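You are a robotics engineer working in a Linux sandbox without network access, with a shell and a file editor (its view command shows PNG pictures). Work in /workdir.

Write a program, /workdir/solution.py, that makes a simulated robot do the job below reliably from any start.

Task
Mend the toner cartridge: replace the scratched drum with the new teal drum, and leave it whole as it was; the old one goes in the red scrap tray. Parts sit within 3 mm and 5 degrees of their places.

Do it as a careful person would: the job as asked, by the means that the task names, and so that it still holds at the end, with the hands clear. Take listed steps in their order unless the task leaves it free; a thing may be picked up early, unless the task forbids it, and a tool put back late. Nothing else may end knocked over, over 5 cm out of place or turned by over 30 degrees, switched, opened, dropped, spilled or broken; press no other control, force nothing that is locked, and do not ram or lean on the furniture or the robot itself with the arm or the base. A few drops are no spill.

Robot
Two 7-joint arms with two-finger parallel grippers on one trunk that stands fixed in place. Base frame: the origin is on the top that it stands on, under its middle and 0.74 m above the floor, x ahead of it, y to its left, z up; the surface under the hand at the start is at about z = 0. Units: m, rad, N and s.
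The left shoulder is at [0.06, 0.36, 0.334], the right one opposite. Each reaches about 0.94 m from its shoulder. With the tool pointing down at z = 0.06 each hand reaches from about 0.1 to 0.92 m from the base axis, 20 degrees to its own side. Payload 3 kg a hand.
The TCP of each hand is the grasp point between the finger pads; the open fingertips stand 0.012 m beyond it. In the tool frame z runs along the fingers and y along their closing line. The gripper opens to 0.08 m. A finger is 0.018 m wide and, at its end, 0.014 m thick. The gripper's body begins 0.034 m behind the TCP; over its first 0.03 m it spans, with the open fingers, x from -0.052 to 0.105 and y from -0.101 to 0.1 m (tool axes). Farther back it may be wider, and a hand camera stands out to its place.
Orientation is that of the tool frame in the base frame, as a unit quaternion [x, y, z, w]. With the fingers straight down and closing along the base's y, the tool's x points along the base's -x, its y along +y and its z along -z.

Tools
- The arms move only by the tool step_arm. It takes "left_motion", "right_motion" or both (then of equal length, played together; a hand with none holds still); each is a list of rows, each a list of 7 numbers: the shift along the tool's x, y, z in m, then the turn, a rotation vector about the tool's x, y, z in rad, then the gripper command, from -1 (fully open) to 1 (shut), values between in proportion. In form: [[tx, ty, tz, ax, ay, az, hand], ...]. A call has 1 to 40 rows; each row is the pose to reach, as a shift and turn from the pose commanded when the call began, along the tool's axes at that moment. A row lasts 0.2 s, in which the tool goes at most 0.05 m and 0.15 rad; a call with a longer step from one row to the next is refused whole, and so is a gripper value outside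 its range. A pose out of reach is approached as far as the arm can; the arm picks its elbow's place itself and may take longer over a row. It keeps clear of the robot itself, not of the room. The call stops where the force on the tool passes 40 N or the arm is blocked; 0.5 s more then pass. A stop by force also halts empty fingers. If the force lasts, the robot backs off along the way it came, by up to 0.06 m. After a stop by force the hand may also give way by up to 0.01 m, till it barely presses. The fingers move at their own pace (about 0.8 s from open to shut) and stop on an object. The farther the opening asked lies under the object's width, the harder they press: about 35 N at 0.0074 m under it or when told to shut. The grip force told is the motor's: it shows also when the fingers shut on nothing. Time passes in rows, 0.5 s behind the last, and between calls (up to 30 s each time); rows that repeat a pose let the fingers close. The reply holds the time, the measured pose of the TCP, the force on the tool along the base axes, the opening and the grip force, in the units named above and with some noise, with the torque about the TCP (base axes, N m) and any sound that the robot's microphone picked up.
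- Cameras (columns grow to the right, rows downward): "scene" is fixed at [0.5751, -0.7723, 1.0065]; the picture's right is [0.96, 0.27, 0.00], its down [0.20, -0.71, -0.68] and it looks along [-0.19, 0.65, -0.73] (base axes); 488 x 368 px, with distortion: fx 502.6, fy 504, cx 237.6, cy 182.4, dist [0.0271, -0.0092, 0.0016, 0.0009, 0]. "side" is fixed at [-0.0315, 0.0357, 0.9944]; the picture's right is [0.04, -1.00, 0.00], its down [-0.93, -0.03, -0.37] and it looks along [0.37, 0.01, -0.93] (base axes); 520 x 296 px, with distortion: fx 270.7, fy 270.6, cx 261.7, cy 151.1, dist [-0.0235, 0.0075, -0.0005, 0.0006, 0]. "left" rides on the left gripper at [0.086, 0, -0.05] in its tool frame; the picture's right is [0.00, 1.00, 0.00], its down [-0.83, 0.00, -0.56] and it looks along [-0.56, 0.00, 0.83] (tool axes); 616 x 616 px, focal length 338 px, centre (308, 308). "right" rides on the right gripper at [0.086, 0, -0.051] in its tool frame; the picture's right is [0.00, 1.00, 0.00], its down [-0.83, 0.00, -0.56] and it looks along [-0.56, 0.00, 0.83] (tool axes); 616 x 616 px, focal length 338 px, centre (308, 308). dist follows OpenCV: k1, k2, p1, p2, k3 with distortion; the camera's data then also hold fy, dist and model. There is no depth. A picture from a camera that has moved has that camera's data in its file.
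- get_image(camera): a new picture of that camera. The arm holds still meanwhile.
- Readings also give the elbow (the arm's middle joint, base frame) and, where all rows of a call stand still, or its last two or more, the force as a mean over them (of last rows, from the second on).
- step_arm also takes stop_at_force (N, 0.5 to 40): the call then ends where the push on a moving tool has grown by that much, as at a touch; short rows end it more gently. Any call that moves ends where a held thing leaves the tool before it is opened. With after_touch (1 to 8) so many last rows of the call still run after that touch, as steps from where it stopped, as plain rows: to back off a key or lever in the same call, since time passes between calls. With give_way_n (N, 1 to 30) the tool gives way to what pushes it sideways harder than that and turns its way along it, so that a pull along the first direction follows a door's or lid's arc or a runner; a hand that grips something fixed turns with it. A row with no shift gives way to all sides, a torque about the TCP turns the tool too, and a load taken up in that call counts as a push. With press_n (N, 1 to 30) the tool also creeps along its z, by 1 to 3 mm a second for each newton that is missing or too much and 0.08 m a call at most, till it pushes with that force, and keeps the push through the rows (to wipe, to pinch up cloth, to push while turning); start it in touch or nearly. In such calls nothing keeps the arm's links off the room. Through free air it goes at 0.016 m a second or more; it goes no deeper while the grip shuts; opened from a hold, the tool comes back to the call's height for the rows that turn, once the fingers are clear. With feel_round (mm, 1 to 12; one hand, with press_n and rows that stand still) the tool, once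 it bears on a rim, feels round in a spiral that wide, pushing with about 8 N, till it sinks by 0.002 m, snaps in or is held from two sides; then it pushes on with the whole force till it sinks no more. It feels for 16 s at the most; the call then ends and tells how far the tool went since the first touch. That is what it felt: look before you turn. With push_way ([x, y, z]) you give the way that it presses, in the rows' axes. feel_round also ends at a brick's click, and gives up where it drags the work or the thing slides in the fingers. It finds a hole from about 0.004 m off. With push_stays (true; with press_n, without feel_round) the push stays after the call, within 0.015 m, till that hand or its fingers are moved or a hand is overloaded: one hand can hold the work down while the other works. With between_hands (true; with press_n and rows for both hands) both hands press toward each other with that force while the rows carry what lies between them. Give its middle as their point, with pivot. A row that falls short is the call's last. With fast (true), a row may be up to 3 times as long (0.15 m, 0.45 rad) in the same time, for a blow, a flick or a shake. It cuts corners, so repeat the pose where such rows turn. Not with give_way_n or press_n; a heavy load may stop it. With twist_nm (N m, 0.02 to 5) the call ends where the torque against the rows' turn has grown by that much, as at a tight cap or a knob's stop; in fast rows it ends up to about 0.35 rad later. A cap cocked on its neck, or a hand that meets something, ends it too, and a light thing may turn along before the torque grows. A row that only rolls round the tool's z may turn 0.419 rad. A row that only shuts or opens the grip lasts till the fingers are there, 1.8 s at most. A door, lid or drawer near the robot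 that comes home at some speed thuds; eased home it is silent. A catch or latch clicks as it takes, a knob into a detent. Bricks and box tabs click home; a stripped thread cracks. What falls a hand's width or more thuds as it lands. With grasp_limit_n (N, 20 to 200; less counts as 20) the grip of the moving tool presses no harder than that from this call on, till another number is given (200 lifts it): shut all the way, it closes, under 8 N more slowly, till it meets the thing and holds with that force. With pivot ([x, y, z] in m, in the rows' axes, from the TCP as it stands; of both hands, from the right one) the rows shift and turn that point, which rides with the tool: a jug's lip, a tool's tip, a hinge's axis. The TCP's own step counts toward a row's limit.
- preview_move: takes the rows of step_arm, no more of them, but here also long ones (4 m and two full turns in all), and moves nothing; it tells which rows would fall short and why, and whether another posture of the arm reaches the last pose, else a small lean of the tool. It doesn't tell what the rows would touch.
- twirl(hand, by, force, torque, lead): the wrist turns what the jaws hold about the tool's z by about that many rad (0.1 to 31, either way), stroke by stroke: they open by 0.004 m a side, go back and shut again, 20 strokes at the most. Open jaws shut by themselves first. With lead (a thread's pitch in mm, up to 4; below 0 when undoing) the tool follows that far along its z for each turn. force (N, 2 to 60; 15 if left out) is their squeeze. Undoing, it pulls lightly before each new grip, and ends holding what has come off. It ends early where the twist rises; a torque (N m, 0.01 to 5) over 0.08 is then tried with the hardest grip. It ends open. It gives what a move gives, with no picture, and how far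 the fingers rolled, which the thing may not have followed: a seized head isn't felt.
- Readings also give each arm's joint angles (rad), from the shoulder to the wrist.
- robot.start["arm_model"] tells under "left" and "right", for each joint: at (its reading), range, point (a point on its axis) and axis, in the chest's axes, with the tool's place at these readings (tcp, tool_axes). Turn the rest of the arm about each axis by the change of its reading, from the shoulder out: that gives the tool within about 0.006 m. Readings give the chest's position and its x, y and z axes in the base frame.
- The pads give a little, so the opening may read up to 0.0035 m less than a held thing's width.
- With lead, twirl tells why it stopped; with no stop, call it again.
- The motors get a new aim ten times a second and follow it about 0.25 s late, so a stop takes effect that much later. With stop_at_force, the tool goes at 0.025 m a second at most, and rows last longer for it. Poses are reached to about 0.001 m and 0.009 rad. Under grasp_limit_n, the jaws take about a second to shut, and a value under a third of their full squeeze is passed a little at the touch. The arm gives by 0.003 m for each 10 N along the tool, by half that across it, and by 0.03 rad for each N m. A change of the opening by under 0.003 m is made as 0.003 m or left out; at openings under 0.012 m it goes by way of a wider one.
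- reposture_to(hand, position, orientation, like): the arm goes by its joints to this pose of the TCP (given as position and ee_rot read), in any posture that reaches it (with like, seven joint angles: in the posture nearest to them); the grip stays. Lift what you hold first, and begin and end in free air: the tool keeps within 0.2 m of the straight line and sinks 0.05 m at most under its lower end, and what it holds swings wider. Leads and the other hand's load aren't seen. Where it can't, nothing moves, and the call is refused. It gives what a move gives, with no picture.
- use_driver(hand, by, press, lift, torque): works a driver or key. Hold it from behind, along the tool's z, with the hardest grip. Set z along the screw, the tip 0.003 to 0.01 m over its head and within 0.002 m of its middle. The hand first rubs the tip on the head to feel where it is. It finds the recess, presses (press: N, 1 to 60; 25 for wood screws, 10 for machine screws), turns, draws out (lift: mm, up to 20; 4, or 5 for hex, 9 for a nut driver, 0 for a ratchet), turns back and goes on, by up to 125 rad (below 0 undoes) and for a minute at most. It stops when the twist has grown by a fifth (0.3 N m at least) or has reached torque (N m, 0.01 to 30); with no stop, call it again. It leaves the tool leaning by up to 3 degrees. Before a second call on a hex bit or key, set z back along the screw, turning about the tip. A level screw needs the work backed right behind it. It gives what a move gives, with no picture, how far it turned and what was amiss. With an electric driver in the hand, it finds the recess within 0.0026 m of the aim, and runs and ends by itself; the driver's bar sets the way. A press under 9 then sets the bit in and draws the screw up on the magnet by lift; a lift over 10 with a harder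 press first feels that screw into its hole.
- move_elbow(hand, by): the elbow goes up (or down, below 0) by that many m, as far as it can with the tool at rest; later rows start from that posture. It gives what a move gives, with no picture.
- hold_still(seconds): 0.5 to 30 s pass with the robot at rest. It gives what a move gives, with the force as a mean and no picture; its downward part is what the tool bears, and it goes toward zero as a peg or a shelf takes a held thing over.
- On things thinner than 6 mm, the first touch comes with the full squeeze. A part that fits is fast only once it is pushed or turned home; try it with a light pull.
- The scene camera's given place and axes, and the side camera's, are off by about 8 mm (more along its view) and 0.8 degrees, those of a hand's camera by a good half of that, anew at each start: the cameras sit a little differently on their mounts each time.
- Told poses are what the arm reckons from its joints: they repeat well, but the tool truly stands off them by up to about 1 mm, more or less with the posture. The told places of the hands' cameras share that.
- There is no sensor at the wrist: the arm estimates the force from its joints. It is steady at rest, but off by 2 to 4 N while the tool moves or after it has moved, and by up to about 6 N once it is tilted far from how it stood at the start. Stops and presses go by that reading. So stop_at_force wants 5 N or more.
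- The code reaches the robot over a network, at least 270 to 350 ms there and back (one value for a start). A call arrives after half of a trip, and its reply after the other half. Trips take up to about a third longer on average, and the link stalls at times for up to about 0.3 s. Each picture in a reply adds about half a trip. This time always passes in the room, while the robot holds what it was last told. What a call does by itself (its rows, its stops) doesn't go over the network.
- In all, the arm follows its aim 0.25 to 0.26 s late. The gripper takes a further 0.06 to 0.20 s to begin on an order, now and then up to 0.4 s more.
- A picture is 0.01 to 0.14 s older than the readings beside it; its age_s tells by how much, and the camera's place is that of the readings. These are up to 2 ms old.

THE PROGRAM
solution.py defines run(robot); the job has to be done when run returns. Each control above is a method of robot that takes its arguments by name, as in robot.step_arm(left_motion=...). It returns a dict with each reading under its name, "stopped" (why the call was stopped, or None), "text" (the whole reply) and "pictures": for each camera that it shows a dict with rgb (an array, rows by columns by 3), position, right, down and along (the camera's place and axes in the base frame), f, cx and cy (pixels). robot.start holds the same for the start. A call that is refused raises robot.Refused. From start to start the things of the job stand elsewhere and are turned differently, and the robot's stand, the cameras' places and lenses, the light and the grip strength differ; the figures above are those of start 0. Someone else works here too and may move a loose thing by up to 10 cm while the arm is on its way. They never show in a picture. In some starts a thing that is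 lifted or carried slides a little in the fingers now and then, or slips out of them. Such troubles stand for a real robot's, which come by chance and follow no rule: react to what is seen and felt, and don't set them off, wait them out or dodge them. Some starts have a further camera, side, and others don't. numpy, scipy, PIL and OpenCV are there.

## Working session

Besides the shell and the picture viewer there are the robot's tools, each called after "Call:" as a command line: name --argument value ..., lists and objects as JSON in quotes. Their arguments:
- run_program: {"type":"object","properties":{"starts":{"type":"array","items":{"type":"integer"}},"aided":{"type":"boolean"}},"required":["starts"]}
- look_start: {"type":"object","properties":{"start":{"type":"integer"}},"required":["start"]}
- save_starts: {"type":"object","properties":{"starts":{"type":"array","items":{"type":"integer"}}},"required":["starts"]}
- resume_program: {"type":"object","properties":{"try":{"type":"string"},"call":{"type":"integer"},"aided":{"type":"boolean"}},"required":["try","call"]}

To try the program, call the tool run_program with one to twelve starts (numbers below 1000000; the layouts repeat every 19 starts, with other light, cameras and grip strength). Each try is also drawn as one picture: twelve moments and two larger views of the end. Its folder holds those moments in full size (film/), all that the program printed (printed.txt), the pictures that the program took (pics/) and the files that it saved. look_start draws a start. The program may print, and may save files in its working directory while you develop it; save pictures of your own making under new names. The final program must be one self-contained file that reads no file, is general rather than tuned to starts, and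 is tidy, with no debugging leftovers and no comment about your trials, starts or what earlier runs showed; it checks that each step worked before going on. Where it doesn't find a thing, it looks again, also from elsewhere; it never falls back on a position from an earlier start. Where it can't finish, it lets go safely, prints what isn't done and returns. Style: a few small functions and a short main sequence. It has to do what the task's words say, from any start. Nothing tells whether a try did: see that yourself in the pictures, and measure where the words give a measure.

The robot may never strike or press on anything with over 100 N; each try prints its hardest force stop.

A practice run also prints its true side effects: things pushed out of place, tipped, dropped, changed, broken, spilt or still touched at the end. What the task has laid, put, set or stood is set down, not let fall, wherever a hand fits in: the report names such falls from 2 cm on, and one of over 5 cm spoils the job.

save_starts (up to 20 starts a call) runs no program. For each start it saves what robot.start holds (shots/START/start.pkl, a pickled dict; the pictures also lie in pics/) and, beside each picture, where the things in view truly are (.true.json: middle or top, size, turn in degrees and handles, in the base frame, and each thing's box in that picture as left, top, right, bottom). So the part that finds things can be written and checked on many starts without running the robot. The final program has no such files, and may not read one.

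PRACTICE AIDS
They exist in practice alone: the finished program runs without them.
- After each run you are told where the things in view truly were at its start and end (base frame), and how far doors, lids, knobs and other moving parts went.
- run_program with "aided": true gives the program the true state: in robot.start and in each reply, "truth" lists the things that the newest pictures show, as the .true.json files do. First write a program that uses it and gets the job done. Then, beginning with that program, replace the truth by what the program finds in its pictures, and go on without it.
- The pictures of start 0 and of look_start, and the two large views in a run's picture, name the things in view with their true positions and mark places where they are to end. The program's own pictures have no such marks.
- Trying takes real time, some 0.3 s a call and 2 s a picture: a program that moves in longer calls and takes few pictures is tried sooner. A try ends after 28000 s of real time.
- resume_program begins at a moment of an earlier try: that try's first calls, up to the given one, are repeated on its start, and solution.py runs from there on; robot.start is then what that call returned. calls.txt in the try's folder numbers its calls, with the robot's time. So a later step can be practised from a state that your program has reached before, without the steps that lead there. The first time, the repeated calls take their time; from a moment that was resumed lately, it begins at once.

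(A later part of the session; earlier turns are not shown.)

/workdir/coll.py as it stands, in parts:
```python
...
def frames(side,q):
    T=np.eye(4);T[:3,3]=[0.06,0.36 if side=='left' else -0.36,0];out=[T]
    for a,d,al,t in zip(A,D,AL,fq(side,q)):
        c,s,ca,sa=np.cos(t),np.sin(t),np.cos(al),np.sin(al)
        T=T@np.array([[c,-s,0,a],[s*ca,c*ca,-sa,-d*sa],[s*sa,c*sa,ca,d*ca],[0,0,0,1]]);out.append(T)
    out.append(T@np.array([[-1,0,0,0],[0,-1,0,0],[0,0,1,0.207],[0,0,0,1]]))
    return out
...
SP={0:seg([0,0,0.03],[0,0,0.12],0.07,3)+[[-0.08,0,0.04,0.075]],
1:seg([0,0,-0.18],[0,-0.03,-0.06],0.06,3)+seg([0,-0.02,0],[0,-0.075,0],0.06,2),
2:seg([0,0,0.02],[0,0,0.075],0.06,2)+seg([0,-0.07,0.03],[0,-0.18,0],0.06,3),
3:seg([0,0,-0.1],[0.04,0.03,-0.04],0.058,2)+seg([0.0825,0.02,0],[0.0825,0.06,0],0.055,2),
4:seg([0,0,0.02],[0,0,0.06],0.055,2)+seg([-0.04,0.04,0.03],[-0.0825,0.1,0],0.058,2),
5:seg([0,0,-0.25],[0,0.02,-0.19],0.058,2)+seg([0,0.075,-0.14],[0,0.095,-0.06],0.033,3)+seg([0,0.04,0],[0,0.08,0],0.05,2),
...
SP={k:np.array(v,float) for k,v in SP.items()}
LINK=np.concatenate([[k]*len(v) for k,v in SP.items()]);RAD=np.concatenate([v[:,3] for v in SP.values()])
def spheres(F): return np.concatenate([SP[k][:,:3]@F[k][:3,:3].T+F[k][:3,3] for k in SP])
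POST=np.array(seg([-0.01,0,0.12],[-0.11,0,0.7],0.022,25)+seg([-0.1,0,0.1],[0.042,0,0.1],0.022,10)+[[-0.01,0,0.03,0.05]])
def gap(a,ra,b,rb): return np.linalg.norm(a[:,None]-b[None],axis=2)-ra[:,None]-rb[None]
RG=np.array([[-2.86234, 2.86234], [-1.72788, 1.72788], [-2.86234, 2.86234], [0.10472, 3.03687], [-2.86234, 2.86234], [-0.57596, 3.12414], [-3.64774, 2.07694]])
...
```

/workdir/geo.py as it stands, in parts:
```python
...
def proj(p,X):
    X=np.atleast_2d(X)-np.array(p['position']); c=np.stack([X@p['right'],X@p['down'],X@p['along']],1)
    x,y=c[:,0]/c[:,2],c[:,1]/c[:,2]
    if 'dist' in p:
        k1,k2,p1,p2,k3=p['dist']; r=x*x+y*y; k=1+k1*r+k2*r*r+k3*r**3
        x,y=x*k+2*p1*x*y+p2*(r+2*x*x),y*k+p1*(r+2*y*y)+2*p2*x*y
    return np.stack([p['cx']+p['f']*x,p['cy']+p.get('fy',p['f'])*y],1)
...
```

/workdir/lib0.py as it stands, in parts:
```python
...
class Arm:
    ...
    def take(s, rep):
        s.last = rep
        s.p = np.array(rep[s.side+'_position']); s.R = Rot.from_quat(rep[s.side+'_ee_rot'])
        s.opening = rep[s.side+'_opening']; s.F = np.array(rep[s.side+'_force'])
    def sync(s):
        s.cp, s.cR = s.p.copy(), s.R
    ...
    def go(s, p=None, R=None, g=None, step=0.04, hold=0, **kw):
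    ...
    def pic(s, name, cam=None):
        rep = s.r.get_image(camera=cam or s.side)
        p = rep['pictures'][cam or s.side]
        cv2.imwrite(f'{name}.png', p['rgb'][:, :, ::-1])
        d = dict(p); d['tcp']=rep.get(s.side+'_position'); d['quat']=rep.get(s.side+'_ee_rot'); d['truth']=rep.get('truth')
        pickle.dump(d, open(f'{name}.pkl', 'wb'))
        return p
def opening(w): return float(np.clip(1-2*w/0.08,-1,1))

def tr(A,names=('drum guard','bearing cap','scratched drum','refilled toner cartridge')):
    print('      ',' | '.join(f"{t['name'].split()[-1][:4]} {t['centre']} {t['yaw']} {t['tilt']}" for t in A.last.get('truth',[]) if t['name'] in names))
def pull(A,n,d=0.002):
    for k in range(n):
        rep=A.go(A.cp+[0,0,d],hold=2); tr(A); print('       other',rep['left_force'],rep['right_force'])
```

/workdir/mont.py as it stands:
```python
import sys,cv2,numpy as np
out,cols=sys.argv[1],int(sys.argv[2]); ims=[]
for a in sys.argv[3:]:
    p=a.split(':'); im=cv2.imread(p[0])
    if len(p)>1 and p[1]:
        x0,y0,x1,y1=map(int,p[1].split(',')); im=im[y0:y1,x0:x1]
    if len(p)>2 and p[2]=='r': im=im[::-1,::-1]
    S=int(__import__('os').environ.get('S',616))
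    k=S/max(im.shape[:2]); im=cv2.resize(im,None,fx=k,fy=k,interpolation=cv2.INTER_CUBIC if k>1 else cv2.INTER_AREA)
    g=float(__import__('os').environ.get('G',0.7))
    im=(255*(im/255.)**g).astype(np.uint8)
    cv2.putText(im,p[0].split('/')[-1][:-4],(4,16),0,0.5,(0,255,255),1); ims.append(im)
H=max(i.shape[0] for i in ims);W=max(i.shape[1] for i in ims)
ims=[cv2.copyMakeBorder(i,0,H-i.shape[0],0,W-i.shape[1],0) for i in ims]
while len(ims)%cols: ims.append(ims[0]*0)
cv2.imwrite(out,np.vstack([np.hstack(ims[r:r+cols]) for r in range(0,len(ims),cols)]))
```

```bash
cd /workdir; cat > opt.py <<'E'
from coll import *
np.set_printoptions(precision=2,suppress=True,linewidth=200)
def down(yaw, lean=0.0, roll=0.0):
    return Rot.from_euler('z', yaw, degrees=True) * Rot.from_quat([0, 1, 0, 0]) * Rot.from_euler('y', lean, degrees=True)* Rot.from_euler('x', roll, degrees=True)
def env(S,X,Y):
    """clearances of an arm's spheres to the room"""
    m=(LINK>=3); m[-3:]=False; s=S[m]; r=RAD[m]
    table=s[:,2]-r-np.where((s[:,0]<X+0.1)&(abs(s[:,1]-Y)<0.17),0.058,0.042)
    leaf=((X+0.31-s[:,0])*0.85+s[:,2]*0.52)-r+np.maximum(0,s[:,2]-0.27)*2+np.maximum(0,s[:,1]-Y-0.32)
    wall=Y+0.5-s[:,1]-r; back=s[:,0]-r+0.13
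    own=gap(S[LINK>=6],RAD[LINK>=6],S[LINK<=2],RAD[LINK<=2]).ravel()
    return np.r_[table+0.01,leaf,wall,back,own+0.005,gap(s,r,POST[:,:3],POST[:,3]).min(1)+0.015]
def both(qL,qR,X,Y):
    FL,FR=frames('left',qL),frames('right',qR);SL,SR=spheres(FL),spheres(FR)
    return FL[8],FR[8],np.r_[gap(SL,RAD,SR,RAD).min(1),env(SL,X,Y),env(SR,X,Y)]
def solve(X,Y,puller,pp,hp,q0,maxlean=20,holdlean=45,want=0.035):
    def f(q):
        TL,TR,c=both(q[:7],q[7:],X,Y); TP,TH=(TL,TR) if puller=='left' else (TR,TL)
        tip=TH[:3,3]+TH[:3,2]*0.012
        lp=np.degrees(np.arccos(np.clip(-TP[2,2],-1,1)));lh=np.degrees(np.arccos(np.clip(-TH[2,2],-1,1)))
        return np.r_[(TP[:3,3]-[X,Y,0]-pp)*300,TP[1:3,1]*50,(tip-[X,Y,0]-hp)*300,max(0,lp-maxlean),max(0,lh-holdlean),np.maximum(0,want-c)*60,TP[:2,2]*0.3,TH[:2,2]*0.2,q[[2,9]]*0.03,q[[4,11]]*0.03]
    lo=np.tile(RG[:,0]+0.08,2);hi=np.tile(RG[:,1]-0.08,2)
    r=least_squares(f,np.clip(q0,lo+1e-3,hi-1e-3),bounds=(lo,hi),max_nfev=80)
    return r.x,r.cost
def desc(T):
    return f"z{T[:3,2]} x{T[:3,0]}"
def search(X,Y,puller,pp,hp,n=14,show=3,**k):
    rng=np.random.default_rng(0);out=[]
    for i in range(n):
        q0=np.r_[[1,0.1,0,2.7,0,0.4,-0.8],[1,0.2,0,2.5,0,0.4,-0.8]]+rng.normal(size=14)*np.tile([.4,.2,.5,.1,1.2,.3,1.6],2)
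        out.append(solve(X,Y,puller,pp,hp,q0,**k))
    out.sort(key=lambda t:t[1]);last=None
    for q,c in out:
        if last is not None and abs(q-last).max()<0.3: continue
        last=q;TL,TR,cl=both(q[:7],q[7:],X,Y)
        print(f' cost {c:.2f} clr {cl.min():.3f} L',q[:7],desc(TL),'R',q[7:],desc(TR));show-=1
        if not show:break
GU=[0.002,0,0.071];CL=[0,0.133,0.058];CR=[0,-0.133,0.058]
if __name__=='__main__':
  for X,Y in[(0.198,0.04),(0.098,0.09)]:
    for name,pl,pp,hp in[('guard by R','right',GU,[0.053,0.1,0.05]),('guard by L','left',GU,[0.053,-0.1,0.05]),('capL by R','right',CL,[0.053,0,0.05]),('capL by L','left',CL,[0.0,-0.01,0.047]),('capR by R','right',CR,[0,0.01,0.047])]:
        print(X,Y,name);search(X,Y,pl,pp,hp,n=10,show=2)
E
time python3 opt.py
```

```text
0.198 0.04 guard by R
 cost 0.00 clr 0.035 L [ 1.17  0.06 -0.3   2.91  0.51  0.38 -1.67] z[-0.23  0.01 -0.97] x[ 0.45  0.89 -0.09] R [ 1.41  0.25 -0.03  2.66  0.92  0.06 -1.1 ] z[-0.    0.2  -0.98] x[-0.   -0.98 -0.2 ]
 cost 0.01 clr 0.035 L [ 0.18  0.24  0.29  2.74 -2.18 -0.12  0.42] z[ 0.01 -0.19 -0.98] x[ 0.61  0.78 -0.14] R [ 1.05  0.24  0.27  2.71  0.59 -0.02 -0.85] z[-0.    0.21 -0.98] x[ 0.   -0.98 -0.21]
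0.198 0.04 guard by L
 cost 0.01 clr 0.035 L [ 0.78  0.18  0.1   2.9  -0.88 -0.17  0.19] z[ 0.   -0.23 -0.97] x[ 0.    0.97 -0.23] R [ 0.96  0.16  0.08  2.75  1.54  0.31 -1.67] z[-0.17  0.35 -0.92] x[-0.39 -0.88 -0.26]
 cost 0.04 clr 0.033 L [ 0.84  0.19  0.53  2.73  1.73 -0.04 -1.96] z[ 0.   -0.24 -0.97] x[-0.    0.97 -0.24] R [-0.36  0.49  1.02  2.69 -2.71  0.25 -0.91] z[ 0.17  0.45 -0.88] x[0.51 0.72 0.47]
0.198 0.04 capL by R
 cost 0.00 clr 0.035 L [ 0.39  0.3   0.53  2.56  0.07  0.68 -3.54] z[-0.36  0.16 -0.92] x[ 0.25 -0.93 -0.26] R [ 1.87  0.59 -0.53  2.11  0.45  0.65 -0.55] z[ 0.   -0.1  -0.99] x[-0.   -0.99  0.1 ]
 cost 0.01 clr 0.035 L [0.72 0.33 0.26 2.43 0.02 0.89 0.16] z[-0.35  0.34 -0.87] x[-0.6   0.63  0.49] R [ 1.41  0.51 -0.08  2.14  0.04  0.58 -3.41] z[ 0.   -0.08 -1.  ] x[-0.    1.   -0.08]
0.198 0.04 capL by L
 cost 0.01 clr 0.035 L [ 0.39  0.16  0.79  2.88  2.17 -0.08 -2.58] z[ 0.   -0.11 -0.99] x[ 0.    0.99 -0.11] R [ 1.46  0.5  -0.41  2.24 -2.42 -0.41 -3.4 ] z[-0.01  0.14 -0.99] x[-0.76 -0.65 -0.09]
 cost 0.16 clr 0.029 L [-0.77  0.49  1.46  2.96 -1.17  0.78  0.28] z[-0.    0.29 -0.96] x[-0.    0.96  0.29] R [ 0.09  0.5   0.86  2.77 -0.21 -0.11  1.78] z[-0.22  0.34 -0.91] x[-0.72  0.58  0.39]
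0.198 0.04 capR by R
 cost 0.00 clr 0.035 L [ 0.8   0.16  0.18  2.89 -0.66  0.02  0.12] z[ 0.03 -0.07 -1.  ] x[-0.05  1.   -0.07] R [ 1.06  0.07  0.    2.96 -0.22  0.2  -0.29] z[-0.   -0.09 -1.  ] x[-0.   -1.    0.09]
 cost 0.01 clr 0.035 L [0.64 0.16 0.58 2.84 0.92 0.14 0.78] z[-0.16 -0.14 -0.98] x[-0.87 -0.45  0.2 ] R [ 1.93  0.17 -0.57  2.83  1.9   0.14 -2.08] z[ 0.    0.21 -0.98] x[ 0.   -0.98 -0.21]
0.098 0.09 guard by R
 cost 0.18 clr 0.028 L [ 2.1   0.31 -1.3   2.96  1.13  1.06  0.14] z[-0.65 -0.18 -0.74] x[-0.64 -0.39  0.66] R [ 1.    0.52  0.66  2.24  2.16 -0.38 -2.25] z[-0.    0.24 -0.97] x[ 0.   -0.97 -0.24]
 cost 0.43 clr 0.025 L [-0.64  0.58  1.15  2.83  2.78 -0.17  0.91] z[-0.29 -0.36 -0.89] x[ 0.95  0.02 -0.32] R [ 0.83  0.4   0.4   2.45 -1.84  0.02 -1.69] z[ 0.    0.34 -0.94] x[0.   0.94 0.34]
0.098 0.09 guard by L
 cost 0.14 clr 0.030 L [ 2.34  0.08 -0.77  2.84  2.71  0.12  0.45] z[ 0.   -0.34 -0.94] x[ 0.   -0.94  0.34] R [ 1.27  0.18  0.11  2.7   2.09  0.24 -3.53] z[-0.15  0.4  -0.9 ] x[ 0.94 -0.24 -0.26]
 cost 0.16 clr 0.028 L [ 2.4   0.1  -0.73  2.84  2.44  0.06 -2.32] z[-0.   -0.27 -0.96] x[-0.    0.96 -0.27] R [ 0.21  0.45  0.8   2.55 -2.78  0.   -3.57] z[-0.1   0.39 -0.92] x[-0.57 -0.78 -0.27]
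0.098 0.09 capL by R
 cost 0.34 clr 0.026 L [ 0.67  0.25  0.53  2.64 -0.16  0.9  -0.14] z[-0.19  0.53 -0.82] x[-0.    0.84  0.54] R [ 1.76  0.55 -0.23  2.15  0.36  0.34 -0.32] z[-0.    0.12 -0.99] x[ 0.   -0.99 -0.12]
 cost 0.45 clr 0.026 L [0.8  0.23 0.2  2.66 0.49 0.91 0.19] z[-0.62  0.22 -0.75] x[-0.69  0.3   0.66] R [ 1.72  0.55 -0.19  2.16  0.32  0.31 -0.3 ] z[ 0.    0.14 -0.99] x[-0.   -0.99 -0.14]
0.098 0.09 capL by L
 cost 9.76 clr -0.007 L [ 0.97  0.16  0.62  2.96  2.55 -0.16  0.61] z[-0.    0.08 -1.  ] x[ 0.   -1.   -0.08] R [ 0.63  0.43  0.59  2.58 -1.14  0.07 -3.04] z[-0.09  0.22 -0.97] x[-0.56  0.79  0.23]
 cost 13.76 clr -0.010 L [ 0.41  0.49  1.19  2.96  2.05 -0.5  -2.01] z[-0.01  0.23 -0.97] x[0.01 0.97 0.23] R [ 1.96  0.4  -0.6   2.47 -1.75 -0.08 -3.57] z[ 0.19  0.29 -0.94] x[-0.86 -0.41 -0.3 ]
0.098 0.09 capR by R
 cost 0.17 clr 0.030 L [ 2.28  0.05 -0.9   2.96  1.27  0.47  0.44] z[-0.39 -0.08 -0.92] x[-0.88 -0.27  0.4 ] R [ 1.62  0.21 -0.06  2.66  2.73  0.03 -2.73] z[-0.    0.3  -0.95] x[ 0.   -0.95 -0.3 ]
 cost 0.22 clr 0.029 L [ 2.19  0.17 -0.51  2.8   2.6   0.01 -2.97] z[ 0.05 -0.21 -0.98] x[ 0.48  0.86 -0.16] R [ 0.06  0.42  1.01  2.77 -2.37  0.23 -1.38] z[-0.    0.34 -0.94] x[-0.    0.94  0.34]
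real	0m38.021s
user	1m15.388s
sys	0m0.063s
```

```bash
cd /workdir; sed '/^if __name__/,$d' coll.py > lib1.py; cat >> lib1.py <<'E'
def post(Ar,q,p,lift=0.1):
    T=frames(Ar.side,q)[8]; R=Rot.from_matrix(T[:3,:3])
    rep=Ar.r.reposture_to(hand=Ar.side,position=[float(p[0]),float(p[1]),float(p[2]+lift)],orientation=[float(v) for v in R.as_quat()],like=[float(v) for v in q])
    Ar.take(rep); Ar.cp=np.array(p)+[0,0,lift]; Ar.cR=R; print('post',Ar.side,Ar.p,rep[Ar.side+'_joint angles'],rep['stopped'],rep['time'])
def holdon(Ar,q,tip,n=28):
    T=frames(Ar.side,q)[8]; p=np.array(tip)-T[:3,2]*0.012
    post(Ar,q,p,0.12); Ar.go(p+[0,0,0.02],g=1); Ar.go(p-[0,0,0.005],stop_at_force=6)
    Ar.go(hold=8,press_n=n,push_way=[float(v) for v in Ar.cR.inv().apply([0,0,-1])],push_stays=True); Ar.sync(); print(Ar.last[Ar.side+'_joint angles'])
E
cat > ex5.py <<'E'
def run(robot):
    L = Arm(robot, 'left'); R = Arm(robot, 'right')
    L.go(L.cp*[1,1,0]+[0,0,0.36])
    R.go(R.cp*[1,1,0]+[0,0,0.36]); R.go([0.3,-0.07,0.3],down(90),g=opening(0.04))
    L.go([0.35,0.2,0.3])
    holdon(L,[1.17,0.06,-0.3,2.91,0.51,0.38,-1.67],[0.255,0.14,0.05]); L.pic('d_hold')
    R.go([0.203,0.0,0.16],down(90,-11)); R.go([0.203,0.04,0.1]);R.go([0.203,0.04,0.072],stop_at_force=8); print(R.last['right_joint angles'])
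    R.go(g=1); R.pic('d_grip')
    pull(R,8)
    R.go(R.cp+[0,0,0.04]); R.pic('d_up'); L.pic('d_up_l'); tr(L)
E
cat lib0.py lib1.py ex5.py > solution.py
```

```text
(no output)
```

Call:
run_program --starts '[0]' --aided true

```text
start 0: the program ran to its end; ended at 40 s after 25 calls; force stops 0; side effects: tc body is still touched; picture: runs/007_start0/film.png
truly, at the start (base frame, m): new teal drum middle [0.338, 0.096, 0.026], turned -84.0 degrees; bearing cap middle [0.198, 0.173, 0.046], turned -90.0 degrees; bearing cap middle [0.198, -0.093, 0.046], turned -90.0 degrees; drum guard middle [0.207, 0.04, 0.057], turned -90.0 degrees; scratched drum middle [0.198, 0.04, 0.034], turned -90.0 degrees; tray top [0.438, 0.04, 0.004], turned -90.0 degrees; cartridge leaflet middle [0.611, 0.096, 0.133], turned -92.0 degrees; key chart middle [0.529, -0.41, 0.133], turned -90.0 degrees; red scrap tray middle [0.438, 0.04, 0.015], turned -90.0 degrees; drum cradle middle [0.338, 0.096, 0.012], turned -84.0 degrees; six key cap middle [0.334, -0.208, 0.014], turned -90.0 degrees; lock key cap middle [0.334, -0.25, 0.014], turned -90.0 degrees
truly, at the end (base frame, m): new teal drum middle [0.338, 0.096, 0.026], turned -84.0 degrees; bearing cap middle [0.198, 0.173, 0.046], turned -90.0 degrees; bearing cap middle [0.198, -0.093, 0.046], turned -90.0 degrees; drum guard middle [0.207, 0.04, 0.057], turned -90.0 degrees; scratched drum middle [0.198, 0.04, 0.034], turned -90.0 degrees; tray top [0.438, 0.04, 0.004], turned -90.0 degrees; refilled toner cartridge middle [0.227, 0.04, 0.025], turned -90.0 degrees; drum cradle middle [0.338, 0.096, 0.012], turned -84.0 degrees; red scrap tray middle [0.438, 0.04, 0.015], turned -90.0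 degrees; back key cap middle [0.25, -0.208, 0.014], turned -90.0 degrees; zero key cap middle [0.292, -0.2, 0.014], turned -90.0 degrees; six key cap middle [0.334, -0.208, 0.014], turned -90.0 degrees; eight key cap middle [0.25, -0.25, 0.014], turned -90.0 degrees; minus key cap middle [0.292, -0.25, 0.014], turned -90.0 degrees; key drying rack middle [0.296, -0.25, 0.007], turned -90.0 degrees; lock key cap middle [0.334, -0.25, 0.014], turned -90.0 degrees
ap [0.198, 0.173, 0.046] -90.0 0 | cap [0.198, -0.093, 0.046] -90.0 0 | guar [0.207, 0.04, 0.057] -90.0 0 | drum [0.198, 0.04, 0.034] -90.0 15 | cart [0.227, 0.04, 0.025] -90.0 0
       other [-7.1, 2.3, 27.4] [-1.8, 0.9, 2.0]
right go [0.2027 0.029  0.1165] -> [0.2027 0.0289 0.1086] F [-1.8  0.9  2. ] open 0.0 gf 27.8 rot err [0. 0. 0.] stopped None []
       cap [0.198, 0.173, 0.046] -90.0 0 | cap [0.198, -0.093, 0.046] -90.0 0 | guar [0.207, 0.04, 0.057] -90.0 0 | drum [0.198, 0.04, 0.034] -90.0 15 | cart [0.227, 0.04, 0.025] -90.0 0
       other [-7.0, 2.3, 27.3] [-1.8, 0.9, 2.0]
right go [0.2027 0.0289 0.1106] -> [0.2027 0.0289 0.1086] F [-1.8  0.9  2. ] open 0.0 gf 26.7 rot err [0. 0. 0.] stopped None []
       cap [0.198, 0.173, 0.046] -90.0 0 | cap [0.198, -0.093, 0.046] -90.0 0 | guar [0.207, 0.04, 0.057] -90.0 0 | drum [0.198, 0.04, 0.034] -90.0 15 | cart [0.227, 0.04, 0.025] -90.0 0
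       other [-6.9, 2.2, 27.3] [-1.8, 0.9, 2.0]
right go [0.2027 0.0289 0.1126] -> [0.2027 0.0289 0.1086] F [-1.7  1.   2.1] open 0.0 gf 27.5 rot err [0. 0. 0.] stopped None []
       cap [0.198, 0.173, 0.046] -90.0 0 | cap [0.198, -0.093, 0.046] -90.0 0 | guar [0.207, 0.04, 0.057] -90.0 0 | drum [0.198, 0.04, 0.034] -90.0 15 | cart [0.227, 0.04, 0.025] -90.0 0
       other [-7.0, 2.3, 27.2] [-1.7, 1.0, 2.1]
right go [0.2027 0.0289 0.1146] -> [0.2027 0.0289 0.1086] F [-1.8  0.9  2. ] open 0.0 gf 27.6 rot err [0. 0. 0.] stopped None []
       cap [0.198, 0.173, 0.046] -90.0 0 | cap [0.198, -0.093, 0.046] -90.0 0 | guar [0.207, 0.04, 0.057] -90.0 0 | drum [0.198, 0.04, 0.034] -90.0 15 | cart [0.227, 0.04, 0.025] -90.0 0
       other [-7.0, 2.2, 27.3] [-1.8, 0.9, 2.0]
right go [0.2027 0.0289 0.1106] -> [0.2027 0.0289 0.1086] F [-1.9  0.9  2. ] open 0.0 gf 27.1 rot err [0. 0. 0.] stopped None []
       cap [0.198, 0.173, 0.046] -90.0 0 | cap [0.198, -0.093, 0.046] -90.0 0 | guar [0.207, 0.04, 0.057] -90.0 0 | drum [0.198, 0.04, 0.034] -90.0 15 | cart [0.227, 0.04, 0.025] -90.0 0
       other [-7.0, 2.3, 27.3] [-1.9, 0.9, 2.0]
right go [0.2027 0.0289 0.1506] -> [0.2027 0.0289 0.1086] F [-1.8  0.9  2.1] open 0.0 gf 27.0 rot err [0. 0. 0.] stopped None ['right hand out of reach, approached as far as the arm can: row 1 (row 1: the arm would meet the other arm; short by 0.02 m and 0.0 rad)']
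       cap [0.198, 0.173, 0.046] -90.0 0 | cap [0.198, -0.093, 0.046] -90.0 0 | guar [0.207, 0.04, 0.057] -90.0 0 | drum [0.198, 0.04, 0.034] -90.0 15 | cart [0.227, 0.04, 0.025] -90.0 0
```

```bash
cd /workdir; d=$(ls -d runs/* | tail -1); cut -c1-260 $d/printed.txt | head -28 | tail -24; tail -3 $d/calls.txt; python3 mont.py view/m.png 3 $d/d_{hold,up,up_l}.png
```

```text
post left [0.2577 0.1404 0.1813] [0.74, -0.417, 0.04, 2.909, 0.222, 0.836, -1.433] None 12.2
left go [0.2577 0.1398 0.0817] -> [0.2577 0.1404 0.0818] F [-2.3 -0.9  1.2] open 0.0 gf 27.3 rot err [ 0.001  0.002 -0.001] stopped None []
left go [0.2577 0.1398 0.0567] -> [0.2579 0.1399 0.0655] F [-0.6 -1.6  3.6] open 0.0 gf 27.4 rot err [-0.002  0.003  0.001] stopped stopped in row 1 (left hand): the force on the tool changed by as much as was asked; the commanded pose now lies on the row's li
left go [0.2579 0.1399 0.0655] -> [0.2578 0.1398 0.0651] F [-7.7  2.2 27.6] open 0.0 gf 27.1 rot err [-0.005  0.004 -0.004] stopped None []
[0.803, 0.042, 0.04, 2.909, 0.415, 0.38, -1.6]
right go [0.203 0.    0.16 ] -> [ 0.2029 -0.0019  0.1601] F [-0.3  0.6  1.3] open 0.04 gf 0.2 rot err [-0.001  0.009  0.003] stopped None []
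right go [0.203 0.04  0.1  ] -> [0.2025 0.0263 0.119 ] F [-1.3  0.1  1.5] open 0.04 gf 0.0 rot err [-0.003  0.008  0.002] stopped None ['right hand out of reach, approached as far as the arm can: row 2 (row 2: the arm would meet the other arm; short by 0.022 m
right go [0.203 0.04  0.072] -> [0.2027 0.029  0.1085] F [-1.8  0.9  2.1] open 0.04 gf 0.1 rot err [ 0.    -0.     0.001] stopped None ['right hand out of reach, approached as far as the arm can: row 1 (row 1: the arm would meet the other arm; short by 0.014 m
[0.843, 0.082, 0.398, 2.777, 0.264, 0.12, -0.59]
right go [0.2027 0.029  0.1085] -> [0.2027 0.0289 0.1086] F [-1.8  0.9  2.1] open 0.0 gf 27.4 rot err [0. 0. 0.] stopped None []
right go [0.2027 0.029  0.1105] -> [0.2027 0.0289 0.1086] F [-1.8  0.9  2.1] open 0.0 gf 27.0 rot err [0. 0. 0.] stopped None []
       cap [0.198, 0.173, 0.046] -90.0 0 | cap [0.198, -0.093, 0.046] -90.0 0 | guar [0.207, 0.04, 0.057] -90.0 0 | drum [0.198, 0.04, 0.034] -90.0 15 | cart [0.227, 0.04, 0.025] -90.0 0
       other [-7.2, 2.2, 27.3] [-1.8, 0.9, 2.1]
right go [0.2027 0.029  0.1125] -> [0.2027 0.0289 0.1086] F [-1.7  0.9  2. ] open 0.0 gf 27.9 rot err [0. 0. 0.] stopped None []
       cap [0.198, 0.173, 0.046] -90.0 0 | cap [0.198, -0.093, 0.046] -90.0 0 | guar [0.207, 0.04, 0.057] -90.0 0 | drum [0.198, 0.04, 0.034] -90.0 15 | cart [0.227, 0.04, 0.025] -90.0 0
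       other [-7.1, 2.2, 27.4] [-1.7, 0.9, 2.0]
right go [0.2027 0.029  0.1145] -> [0.2027 0.0289 0.1086] F [-1.8  0.9  2. ] open 0.0 gf 27.5 rot err [0. 0. 0.] stopped None []
       cap [0.198, 0.173, 0.046] -90.0 0 | cap [0.198, -0.093, 0.046] -90.0 0 | guar [0.207, 0.04, 0.057] -90.0 0 | drum [0.198, 0.04, 0.034] -90.0 15 | cart [0.227, 0.04, 0.025] -90.0 0
       other [-7.1, 2.3, 27.4] [-1.8, 0.9, 2.0]
right go [0.2027 0.029  0.1165] -> [0.2027 0.0289 0.1086] F [-1.8  0.9  2. ] open 0.0 gf 27.8 rot err [0. 0. 0.] stopped None []
       cap [0.198, 0.173, 0.046] -90.0 0 | cap [0.198, -0.093, 0.046] -90.0 0 | guar [0.207, 0.04, 0.057] -90.0 0 | drum [0.198, 0.04, 0.034] -90.0 15 | cart [0.227, 0.04, 0.025] -90.0 0
       other [-7.0, 2.3, 27.3] [-1.8, 0.9, 2.0]
right go [0.2027 0.0289 0.1106] -> [0.2027 0.0289 0.1086] F [-1.8  0.9  2. ] open 0.0 gf 26.7 rot err [0. 0. 0.] stopped None []
       cap [0.198, 0.173, 0.046] -90.0 0 | cap [0.198, -0.093, 0.046] -90.0 0 | guar [0.207, 0.04, 0.057] -90.0 0 | drum [0.198, 0.04, 0.034] -90.0 15 | cart [0.227, 0.04, 0.025] -90.0 0
23 38.8 s step_arm
24 39.2 s get_image
25 39.9 s get_image
```

View /workdir/view/m.png

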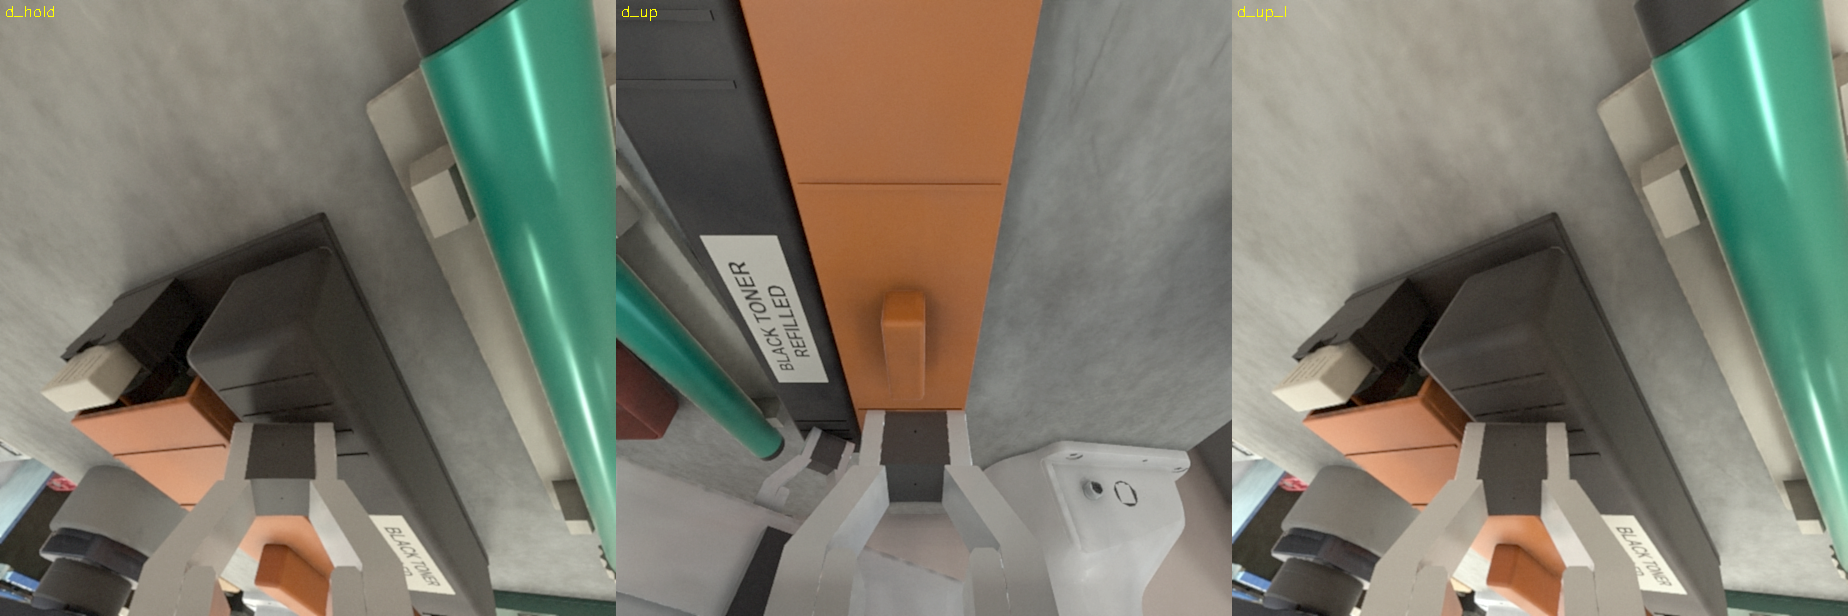

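```bash
cd /workdir; cat > ex6.py <<'E'
def run(robot):
    L = Arm(robot, 'left'); R = Arm(robot, 'right')
    L.go(L.cp*[1,1,0]+[0,0,0.36],g=1); R.go(R.cp*[1,1,0]+[0,0,0.36],g=opening(0.03)); R.go([0.3,-0.13,0.3],down(90))
    rng=np.random.default_rng(1); data=[]
    L.go([0.36,0.2,0.3])
    for i in range(24):
        yaw=[-90,-60,-30,0,-120,-150,-180,-150,-90,0,45,0][i%12]
        tilt=Rot.from_rotvec([rng.uniform(-0.45,0.2),rng.uniform(0,0.5),0])
        L.go([0.33,0.2,0.24],down(yaw)); L.go([0.29,0.12,0.18],tilt*down(yaw))
        for j in range(5):
            x=0.29+rng.uniform(-0.09,-0.02); z=0.18+rng.uniform(0,0.05); Rr=down(90,rng.uniform(-22,5))
            R.go([x+0.03,-0.08,z],Rr); rep=R.go([x,0.1,z],step=0.02)
            if 'other arm' in rep['text']: data.append((rep['left_joint angles'],rep['right_joint angles']))
        R.go([0.28,-0.1,0.24],down(90))
    pickle.dump(data,open('data.pkl','wb')); print(len(data))
E
cat lib0.py lib1.py ex6.py > solution.py
```

```text
(no output)
```

Call:
run_program --starts '[0]'

```text
start 0: the program ran to its end; ended at 594 s after 316 calls; force stops 23, the hardest at 61 N; side effects: none; picture: runs/008_start0/film.png
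truly, at the start (base frame, m): new teal drum middle [0.338, 0.096, 0.026], turned -84.0 degrees; bearing cap middle [0.198, 0.173, 0.046], turned -90.0 degrees; bearing cap middle [0.198, -0.093, 0.046], turned -90.0 degrees; drum guard middle [0.207, 0.04, 0.057], turned -90.0 degrees; scratched drum middle [0.198, 0.04, 0.034], turned -90.0 degrees; tray top [0.438, 0.04, 0.004], turned -90.0 degrees; cartridge leaflet middle [0.611, 0.096, 0.133], turned -92.0 degrees; key chart middle [0.529, -0.41, 0.133], turned -90.0 degrees; red scrap tray middle [0.438, 0.04, 0.015], turned -90.0 degrees; drum cradle middle [0.338, 0.096, 0.012], turned -84.0 degrees; six key cap middle [0.334, -0.208, 0.014], turned -90.0 degrees; lock key cap middle [0.334, -0.25, 0.014], turned -90.0 degrees
truly, at the end (base frame, m): new teal drum middle [0.338, 0.096, 0.026], turned -84.0 degrees; bearing cap middle [0.198, 0.173, 0.046], turned -90.0 degrees; bearing cap middle [0.198, -0.093, 0.046], turned -90.0 degrees; drum guard middle [0.207, 0.04, 0.057], turned -90.0 degrees; scratched drum middle [0.198, 0.04, 0.034], turned -90.0 degrees; tray top [0.438, 0.04, 0.004], turned -90.0 degrees; drum cradle middle [0.338, 0.096, 0.012], turned -84.0 degrees; refilled toner cartridge middle [0.226, 0.04, 0.025], turned -90.0 degrees; red scrap tray middle [0.438, 0.04, 0.015], turned -90.0 degrees; zero key cap middle [0.292, -0.2, 0.014], turned -90.0 degrees; back key cap middle [0.25, -0.208, 0.014], turned -90.0 degrees; six key cap middle [0.334, -0.208, 0.014], turned -90.0 degrees; minus key cap middle [0.292, -0.25, 0.014], turned -90.0 degrees; eight key cap middle [0.25, -0.25, 0.014], turned -90.0 degrees; lock key cap middle [0.334, -0.25, 0.014], turned -90.0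 degrees; key drying rack middle [0.296, -0.25, 0.007], turned -90.0 degrees
.0 rot err [-0.006 -0.006  0.004] stopped None []
left go [0.29 0.12 0.18] -> [0.2894 0.1199 0.1798] F [ 0.5 -0.8  2.8] open 0.0 gf 0.1 rot err [-0.01  -0.006 -0.001] stopped None []
right go [ 0.2991 -0.08    0.2003] -> [ 0.2994 -0.0798  0.2002] F [-1.7  0.9  0.7] open 0.0299 gf 0.0 rot err [-0.003 -0.004 -0.005] stopped None []
right go [0.2691 0.1    0.2003] -> [ 0.2877 -0.0053  0.2007] F [  3.2 -27.1   1.5] open 0.0299 gf 0.1 rot err [-0.    -0.041  0.02 ] stopped None ['right hand out of reach, approached as far as the arm can: row 5 (row 5: the arm would meet the other arm; short by 0.01 m and 0.0 rad)']
right go [ 0.287  -0.08    0.2033] -> [ 0.2864 -0.0741  0.2054] F [-1.5  3.1  0.8] open 0.0299 gf 0.1 rot err [ 0.005  0.031 -0.025] stopped None []
right go [0.257  0.1    0.2033] -> [ 0.2757 -0.0107  0.2046] F [ -0.6 -10.2   2.6] open 0.0299 gf 0.1 rot err [ 0.002 -0.007  0.003] stopped None ['right hand out of reach, approached as far as the arm can: row 4 (row 4: the arm would meet the other arm; short by 0.012 m and 0.0 rad)']
right go [ 0.2501 -0.08    0.2274] -> [ 0.2494 -0.0787  0.2285] F [-0.1  1.2  0.3] open 0.0299 gf 0.1 rot err [-0.007  0.009 -0.   ] stopped None []
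right go [0.2201 0.1    0.2274] -> [ 0.2485 -0.0682  0.2284] F [-0.6 -0.1  0.7] open 0.0299 gf 0.1 rot err [-0.008  0.013 -0.002] stopped None ['right hand out of reach, approached as far as the arm can: row 1 (row 1: the arm would meet the other arm; short by 0.008 m and 0.0 rad)']
right go [ 0.2752 -0.08    0.1939] -> [ 0.2753 -0.0797  0.1941] F [-0.9  1.1  1.3] open 0.0299 gf 0.0 rot err [ 0.001  0.002 -0.003] stopped None []
right go [0.2452 0.1    0.1939] -> [ 0.2682 -0.0394  0.1937] F [-1.  -0.7  0.4] open 0.0299 gf 0.0 rot err [ 0.004  0.005 -0.003] stopped None ['right hand out of reach, approached as far as the arm can: row 3 (row 3: the arm would meet the other arm; short by 0.014 m and 0.0 rad)']
right go [ 0.2452 -0.08    0.1961] -> [ 0.245  -0.0797  0.1966] F [-0.7  2.2  0.3] open 0.0299 gf 0.1 rot err [ 0.001 -0.003 -0.002] stopped None []
right go [0.2152 0.1    0.1961] -> [ 0.2358 -0.0239  0.196 ] F [-0.8  0.1 -0.2] open 0.0299 gf 0.1 rot err [-0.002 -0.    -0.001] stopped None ['right hand out of reach, approached as far as the arm can: row 4 (row 4: the arm would meet the other arm; short by 0.016 m and 0.0 rad)']
right go [ 0.28 -0.1   0.24] -> [ 0.2789 -0.1003  0.2399] F [-1.4  3.3  0.1] open 0.0299 gf 0.0 rot err [-0.001 -0.013  0.003] stopped None []
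116
```

```bash
cd /workdir; d=$(ls -d runs/* | tail -1); cp $d/data.pkl arms_data.pkl; grep -c leant $d/printed.txt; python3 - <<'E'
from coll import *
import pickle
D=pickle.load(open('arms_data.pkl','rb'))+[([0.803,0.042,0.04,2.909,0.415,0.38,-1.6],[0.843,0.082,0.398,2.777,0.264,0.12,-0.59])]
idx=np.concatenate([np.arange(len(v)) for v in SP.values()]);o=[]
for qL,qR in D:
    g=gap(spheres(frames('left',qL)),RAD,spheres(frames('right',qR)),RAD); i,j=np.unravel_index(g.argmin(),g.shape)
    o.append(f'{g.min()*1000:.0f}:L{LINK[i]}.{idx[i]}-R{LINK[j]}.{idx[j]}')
print(' '.join(o))
E
```

```text
0
13:L8.8-R8.2 11:L8.8-R8.17 28:L8.17-R8.1 32:L8.8-R8.18 2:L8.1-R8.17 2:L8.8-R8.17 -2:L8.8-R8.17 -1:L8.8-R8.17 -1:L8.8-R8.17 2:L8.1-R8.17 1:L8.1-R8.1 -7:L8.8-R8.1 6:L8.1-R8.17 8:L8.1-R8.17 -8:L8.8-R8.1 6:L8.8-R8.17 6:L8.8-R8.17 4:L8.1-R8.2 -3:L8.8-R8.2 -3:L8.8-R8.1 50:L8.18-R8.8 1:L8.18-R8.1 52:L8.18-R8.17 23:L8.18-R8.17 42:L8.17-R8.17 4:L8.7-R8.1 -2:L8.13-R8.1 9:L8.13-R8.17 1:L8.13-R8.1 -5:L8.13-R8.1 3:L8.13-R8.2 -3:L8.13-R8.1 -2:L8.13-R8.1 3:L8.7-R8.1 4:L8.7-R8.1 23:L8.13-R8.1 3:L8.13-R8.1 -0:L8.18-R8.1 -3:L8.17-R8.1 17:L8.8-R8.17 9:L8.8-R8.17 18:L8.9-R8.17 9:L8.8-R8.17 2:L8.8-R8.1 5:L8.8-R8.17 -4:L8.8-R8.2 1:L8.8-R8.17 2:L8.14-R8.17 -4:L8.14-R8.17 15:L8.14-R8.6 15:L8.14-R8.17 23:L8.14-R8.17 -4:L8.8-R8.1 2:L8.1-R8.1 -1:L8.1-R8.1 2:L8.1-R8.1 2:L8.1-R8.1 72:L8.18-R8.17 78:L6.0-R6.1 67:L8.8-R8.17 45:L8.17-R8.17 49:L8.8-R8.17 39:L8.8-R8.17 10:L8.8-R8.17 37:L8.8-R8.17 45:L6.1-R6.2 29:L6.1-R6.2 9:L8.8-R8.17 0:L8.8-R8.17 23:L8.8-R8.17 8:L8.8-R8.17 10:L8.0-R8.17 4:L8.1-R8.1 7:L8.8-R8.2 -1:L8.8-R8.1 29:L8.8-R8.1 -2:L8.1-R8.2 52:L8.17-R8.17 2:L8.17-R8.2 35:L8.17-R8.2 40:L8.17-R8.17 45:L8.17-R8.17 42:L8.13-R8.8 1:L8.13-R8.1 1:L8.7-R8.1 12:L8.13-R8.1 6:L8.13-R8.1 2:L8.13-R8.17 -0:L8.13-R8.2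 28:L8.13-R8.2 -10:L8.13-R8.2 36:L8.13-R8.8 2:L8.6-R8.1 6:L8.7-R8.1 11:L8.7-R8.1 21:L8.7-R8.1 14:L8.17-R8.1 33:L8.17-R8.1 13:L8.17-R8.1 24:L8.17-R8.2 10:L8.17-R8.1 5:L8.8-R8.1 26:L8.8-R8.17 11:L8.1-R8.17 20:L8.8-R8.1 10:L8.1-R8.17 33:L8.14-R8.17 50:L8.14-R8.17 29:L8.14-R8.17 19:L8.14-R8.17 6:L8.14-R8.17 5:L8.8-R8.17 7:L8.8-R8.17 50:L8.8-R8.17 20:L8.1-R8.17 25:L8.8-R8.8 45:L8.18-R8.2
```

```bash
cd /workdir; python3 - <<'E'
from coll import *
import pickle
D=pickle.load(open('arms_data.pkl','rb'))+[([0.803,0.042,0.04,2.909,0.415,0.38,-1.6],[0.843,0.082,0.398,2.777,0.264,0.12,-0.59])]
ts=np.linspace(0,0.3,61);o=[];rows=[]
for qL,qR in D:
    FL,FR=frames('left',qL),frames('right',qR)
    a=FL[8][:3,3]-np.outer(ts,FL[8][:3,2]);b=FR[8][:3,3]-np.outer(ts,FR[8][:3,2])
    g=np.linalg.norm(a[:,None]-b[None],axis=2);i,j=np.unravel_index(g.argmin(),g.shape)
    gg=gap(spheres(FL),RAD,spheres(FR),RAD).min()
    o.append(f'{g.min()*1000:.0f}({ts[i]*100:.0f},{ts[j]*100:.0f})[{gg*1000:.0f}]')
for k in range(0,len(o),10): print(' '.join(o[k:k+10]))
E
grep -c "force on the tool" runs/008_start0/printed.txt
```

```text
100(0,0)[13] 93(0,0)[11] 107(0,0)[28] 112(0,0)[32] 79(0,0)[2] 103(1,0)[2] 115(2,0)[-2] 71(0,0)[-1] 109(2,0)[-1] 116(0,0)[2]
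123(0,0)[1] 135(0,0)[-7] 142(0,0)[6] 139(0,0)[8] 129(0,0)[-8] 134(1,0)[6] 154(4,0)[6] 109(1,0)[4] 125(4,0)[-3] 129(1,0)[-3]
151(0,0)[50] 86(0,0)[1] 148(4,0)[52] 97(3,0)[23] 145(2,0)[42] 68(0,0)[4] 67(0,0)[-2] 146(2,0)[9] 125(4,0)[1] 121(0,0)[-5]
116(4,0)[3] 134(2,0)[-3] 99(2,0)[-2] 90(0,0)[3] 92(0,0)[4] 136(0,0)[23] 112(2,0)[3] 71(0,0)[-0] 73(0,0)[-3] 97(1,0)[17]
76(1,0)[9] 83(1,0)[18] 149(2,0)[9] 130(4,0)[2] 152(4,0)[5] 116(2,0)[-4] 155(2,0)[1] 115(2,0)[2] 126(0,0)[-4] 127(7,5)[15]
157(17,16)[15] 175(22,21)[23] 109(0,0)[-4] 98(0,0)[2] 98(0,0)[-1] 105(0,0)[2] 103(0,0)[2] 173(7,5)[72] 188(10,10)[78] 156(4,0)[67]
120(0,0)[45] 126(3,0)[49] 138(30,28)[39] 130(2,0)[10] 167(30,27)[37] 129(30,26)[45] 115(30,26)[29] 147(4,0)[9] 138(4,0)[0] 143(30,29)[23]
125(4,0)[8] 142(6,0)[10] 129(0,0)[4] 119(2,0)[7] 123(2,0)[-1] 159(2,0)[29] 115(0,0)[-2] 130(0,0)[52] 59(0,0)[2] 102(0,0)[35]
118(0,0)[40] 120(1,0)[45] 169(30,30)[42] 109(4,0)[1] 93(0,0)[1] 140(2,0)[12] 126(2,0)[6] 145(2,0)[2] 124(4,0)[-0] 155(6,0)[28]
114(2,0)[-10] 166(30,29)[36] 90(0,0)[2] 83(0,0)[6] 114(0,0)[11] 121(0,0)[21] 93(0,0)[14] 96(0,0)[33] 94(0,0)[13] 74(0,0)[24]
92(0,0)[10] 134(2,0)[5] 178(3,0)[26] 136(0,0)[11] 142(2,0)[20] 128(0,0)[10] 169(2,0)[33] 178(0,0)[50] 125(4,0)[29] 150(0,0)[19]
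141(0,0)[6] 135(1,0)[5] 136(2,0)[7] 196(10,6)[50] 162(0,0)[20] 155(0,0)[25] 127(3,0)[45]
23
```

```bash
cd /workdir; python3 - <<'E'
from geo import *
from coll import *
ims=[]
for i,c,side in [(4,'scene','right'),(18,'scene','right'),(3,'scene','left'),(12,'scene','left'),(16,'scene','right'),(0,'scene','right'),(16,'scene','left'),(1,'side','right')]:
    s=pickle.load(open(f'shots/{i}/start.pkl','rb'));p=s['pictures'][c];K=4
    im=cv2.resize(p['rgb'][:,:,::-1],None,fx=K,fy=K,interpolation=cv2.INTER_CUBIC)
    F=frames(side,s[side+'_joint angles']);S=spheres(F)
    for x,r,l in zip(S,RAD,LINK):
        if l<6: continue
        d=(x-p['position'])@p['along']; cv2.circle(im,tuple((proj(p,x)[0]*K).astype(int)),int(r/d*p['f']*K),(0,200,0),1)
    u,v=(proj(p,F[8][:3,3]+[0,0,0.08])[0]*K).astype(int); im=cv2.copyMakeBorder(im,600,600,600,600,0)[v+250:v+950,u+250:u+950]; ims.append(cv2.resize(im,(480,480),interpolation=cv2.INTER_AREA))
cv2.imwrite('view/m.png',np.vstack([np.hstack(ims[:4]),np.hstack(ims[4:])]))
E
```

```text
(no output)
```

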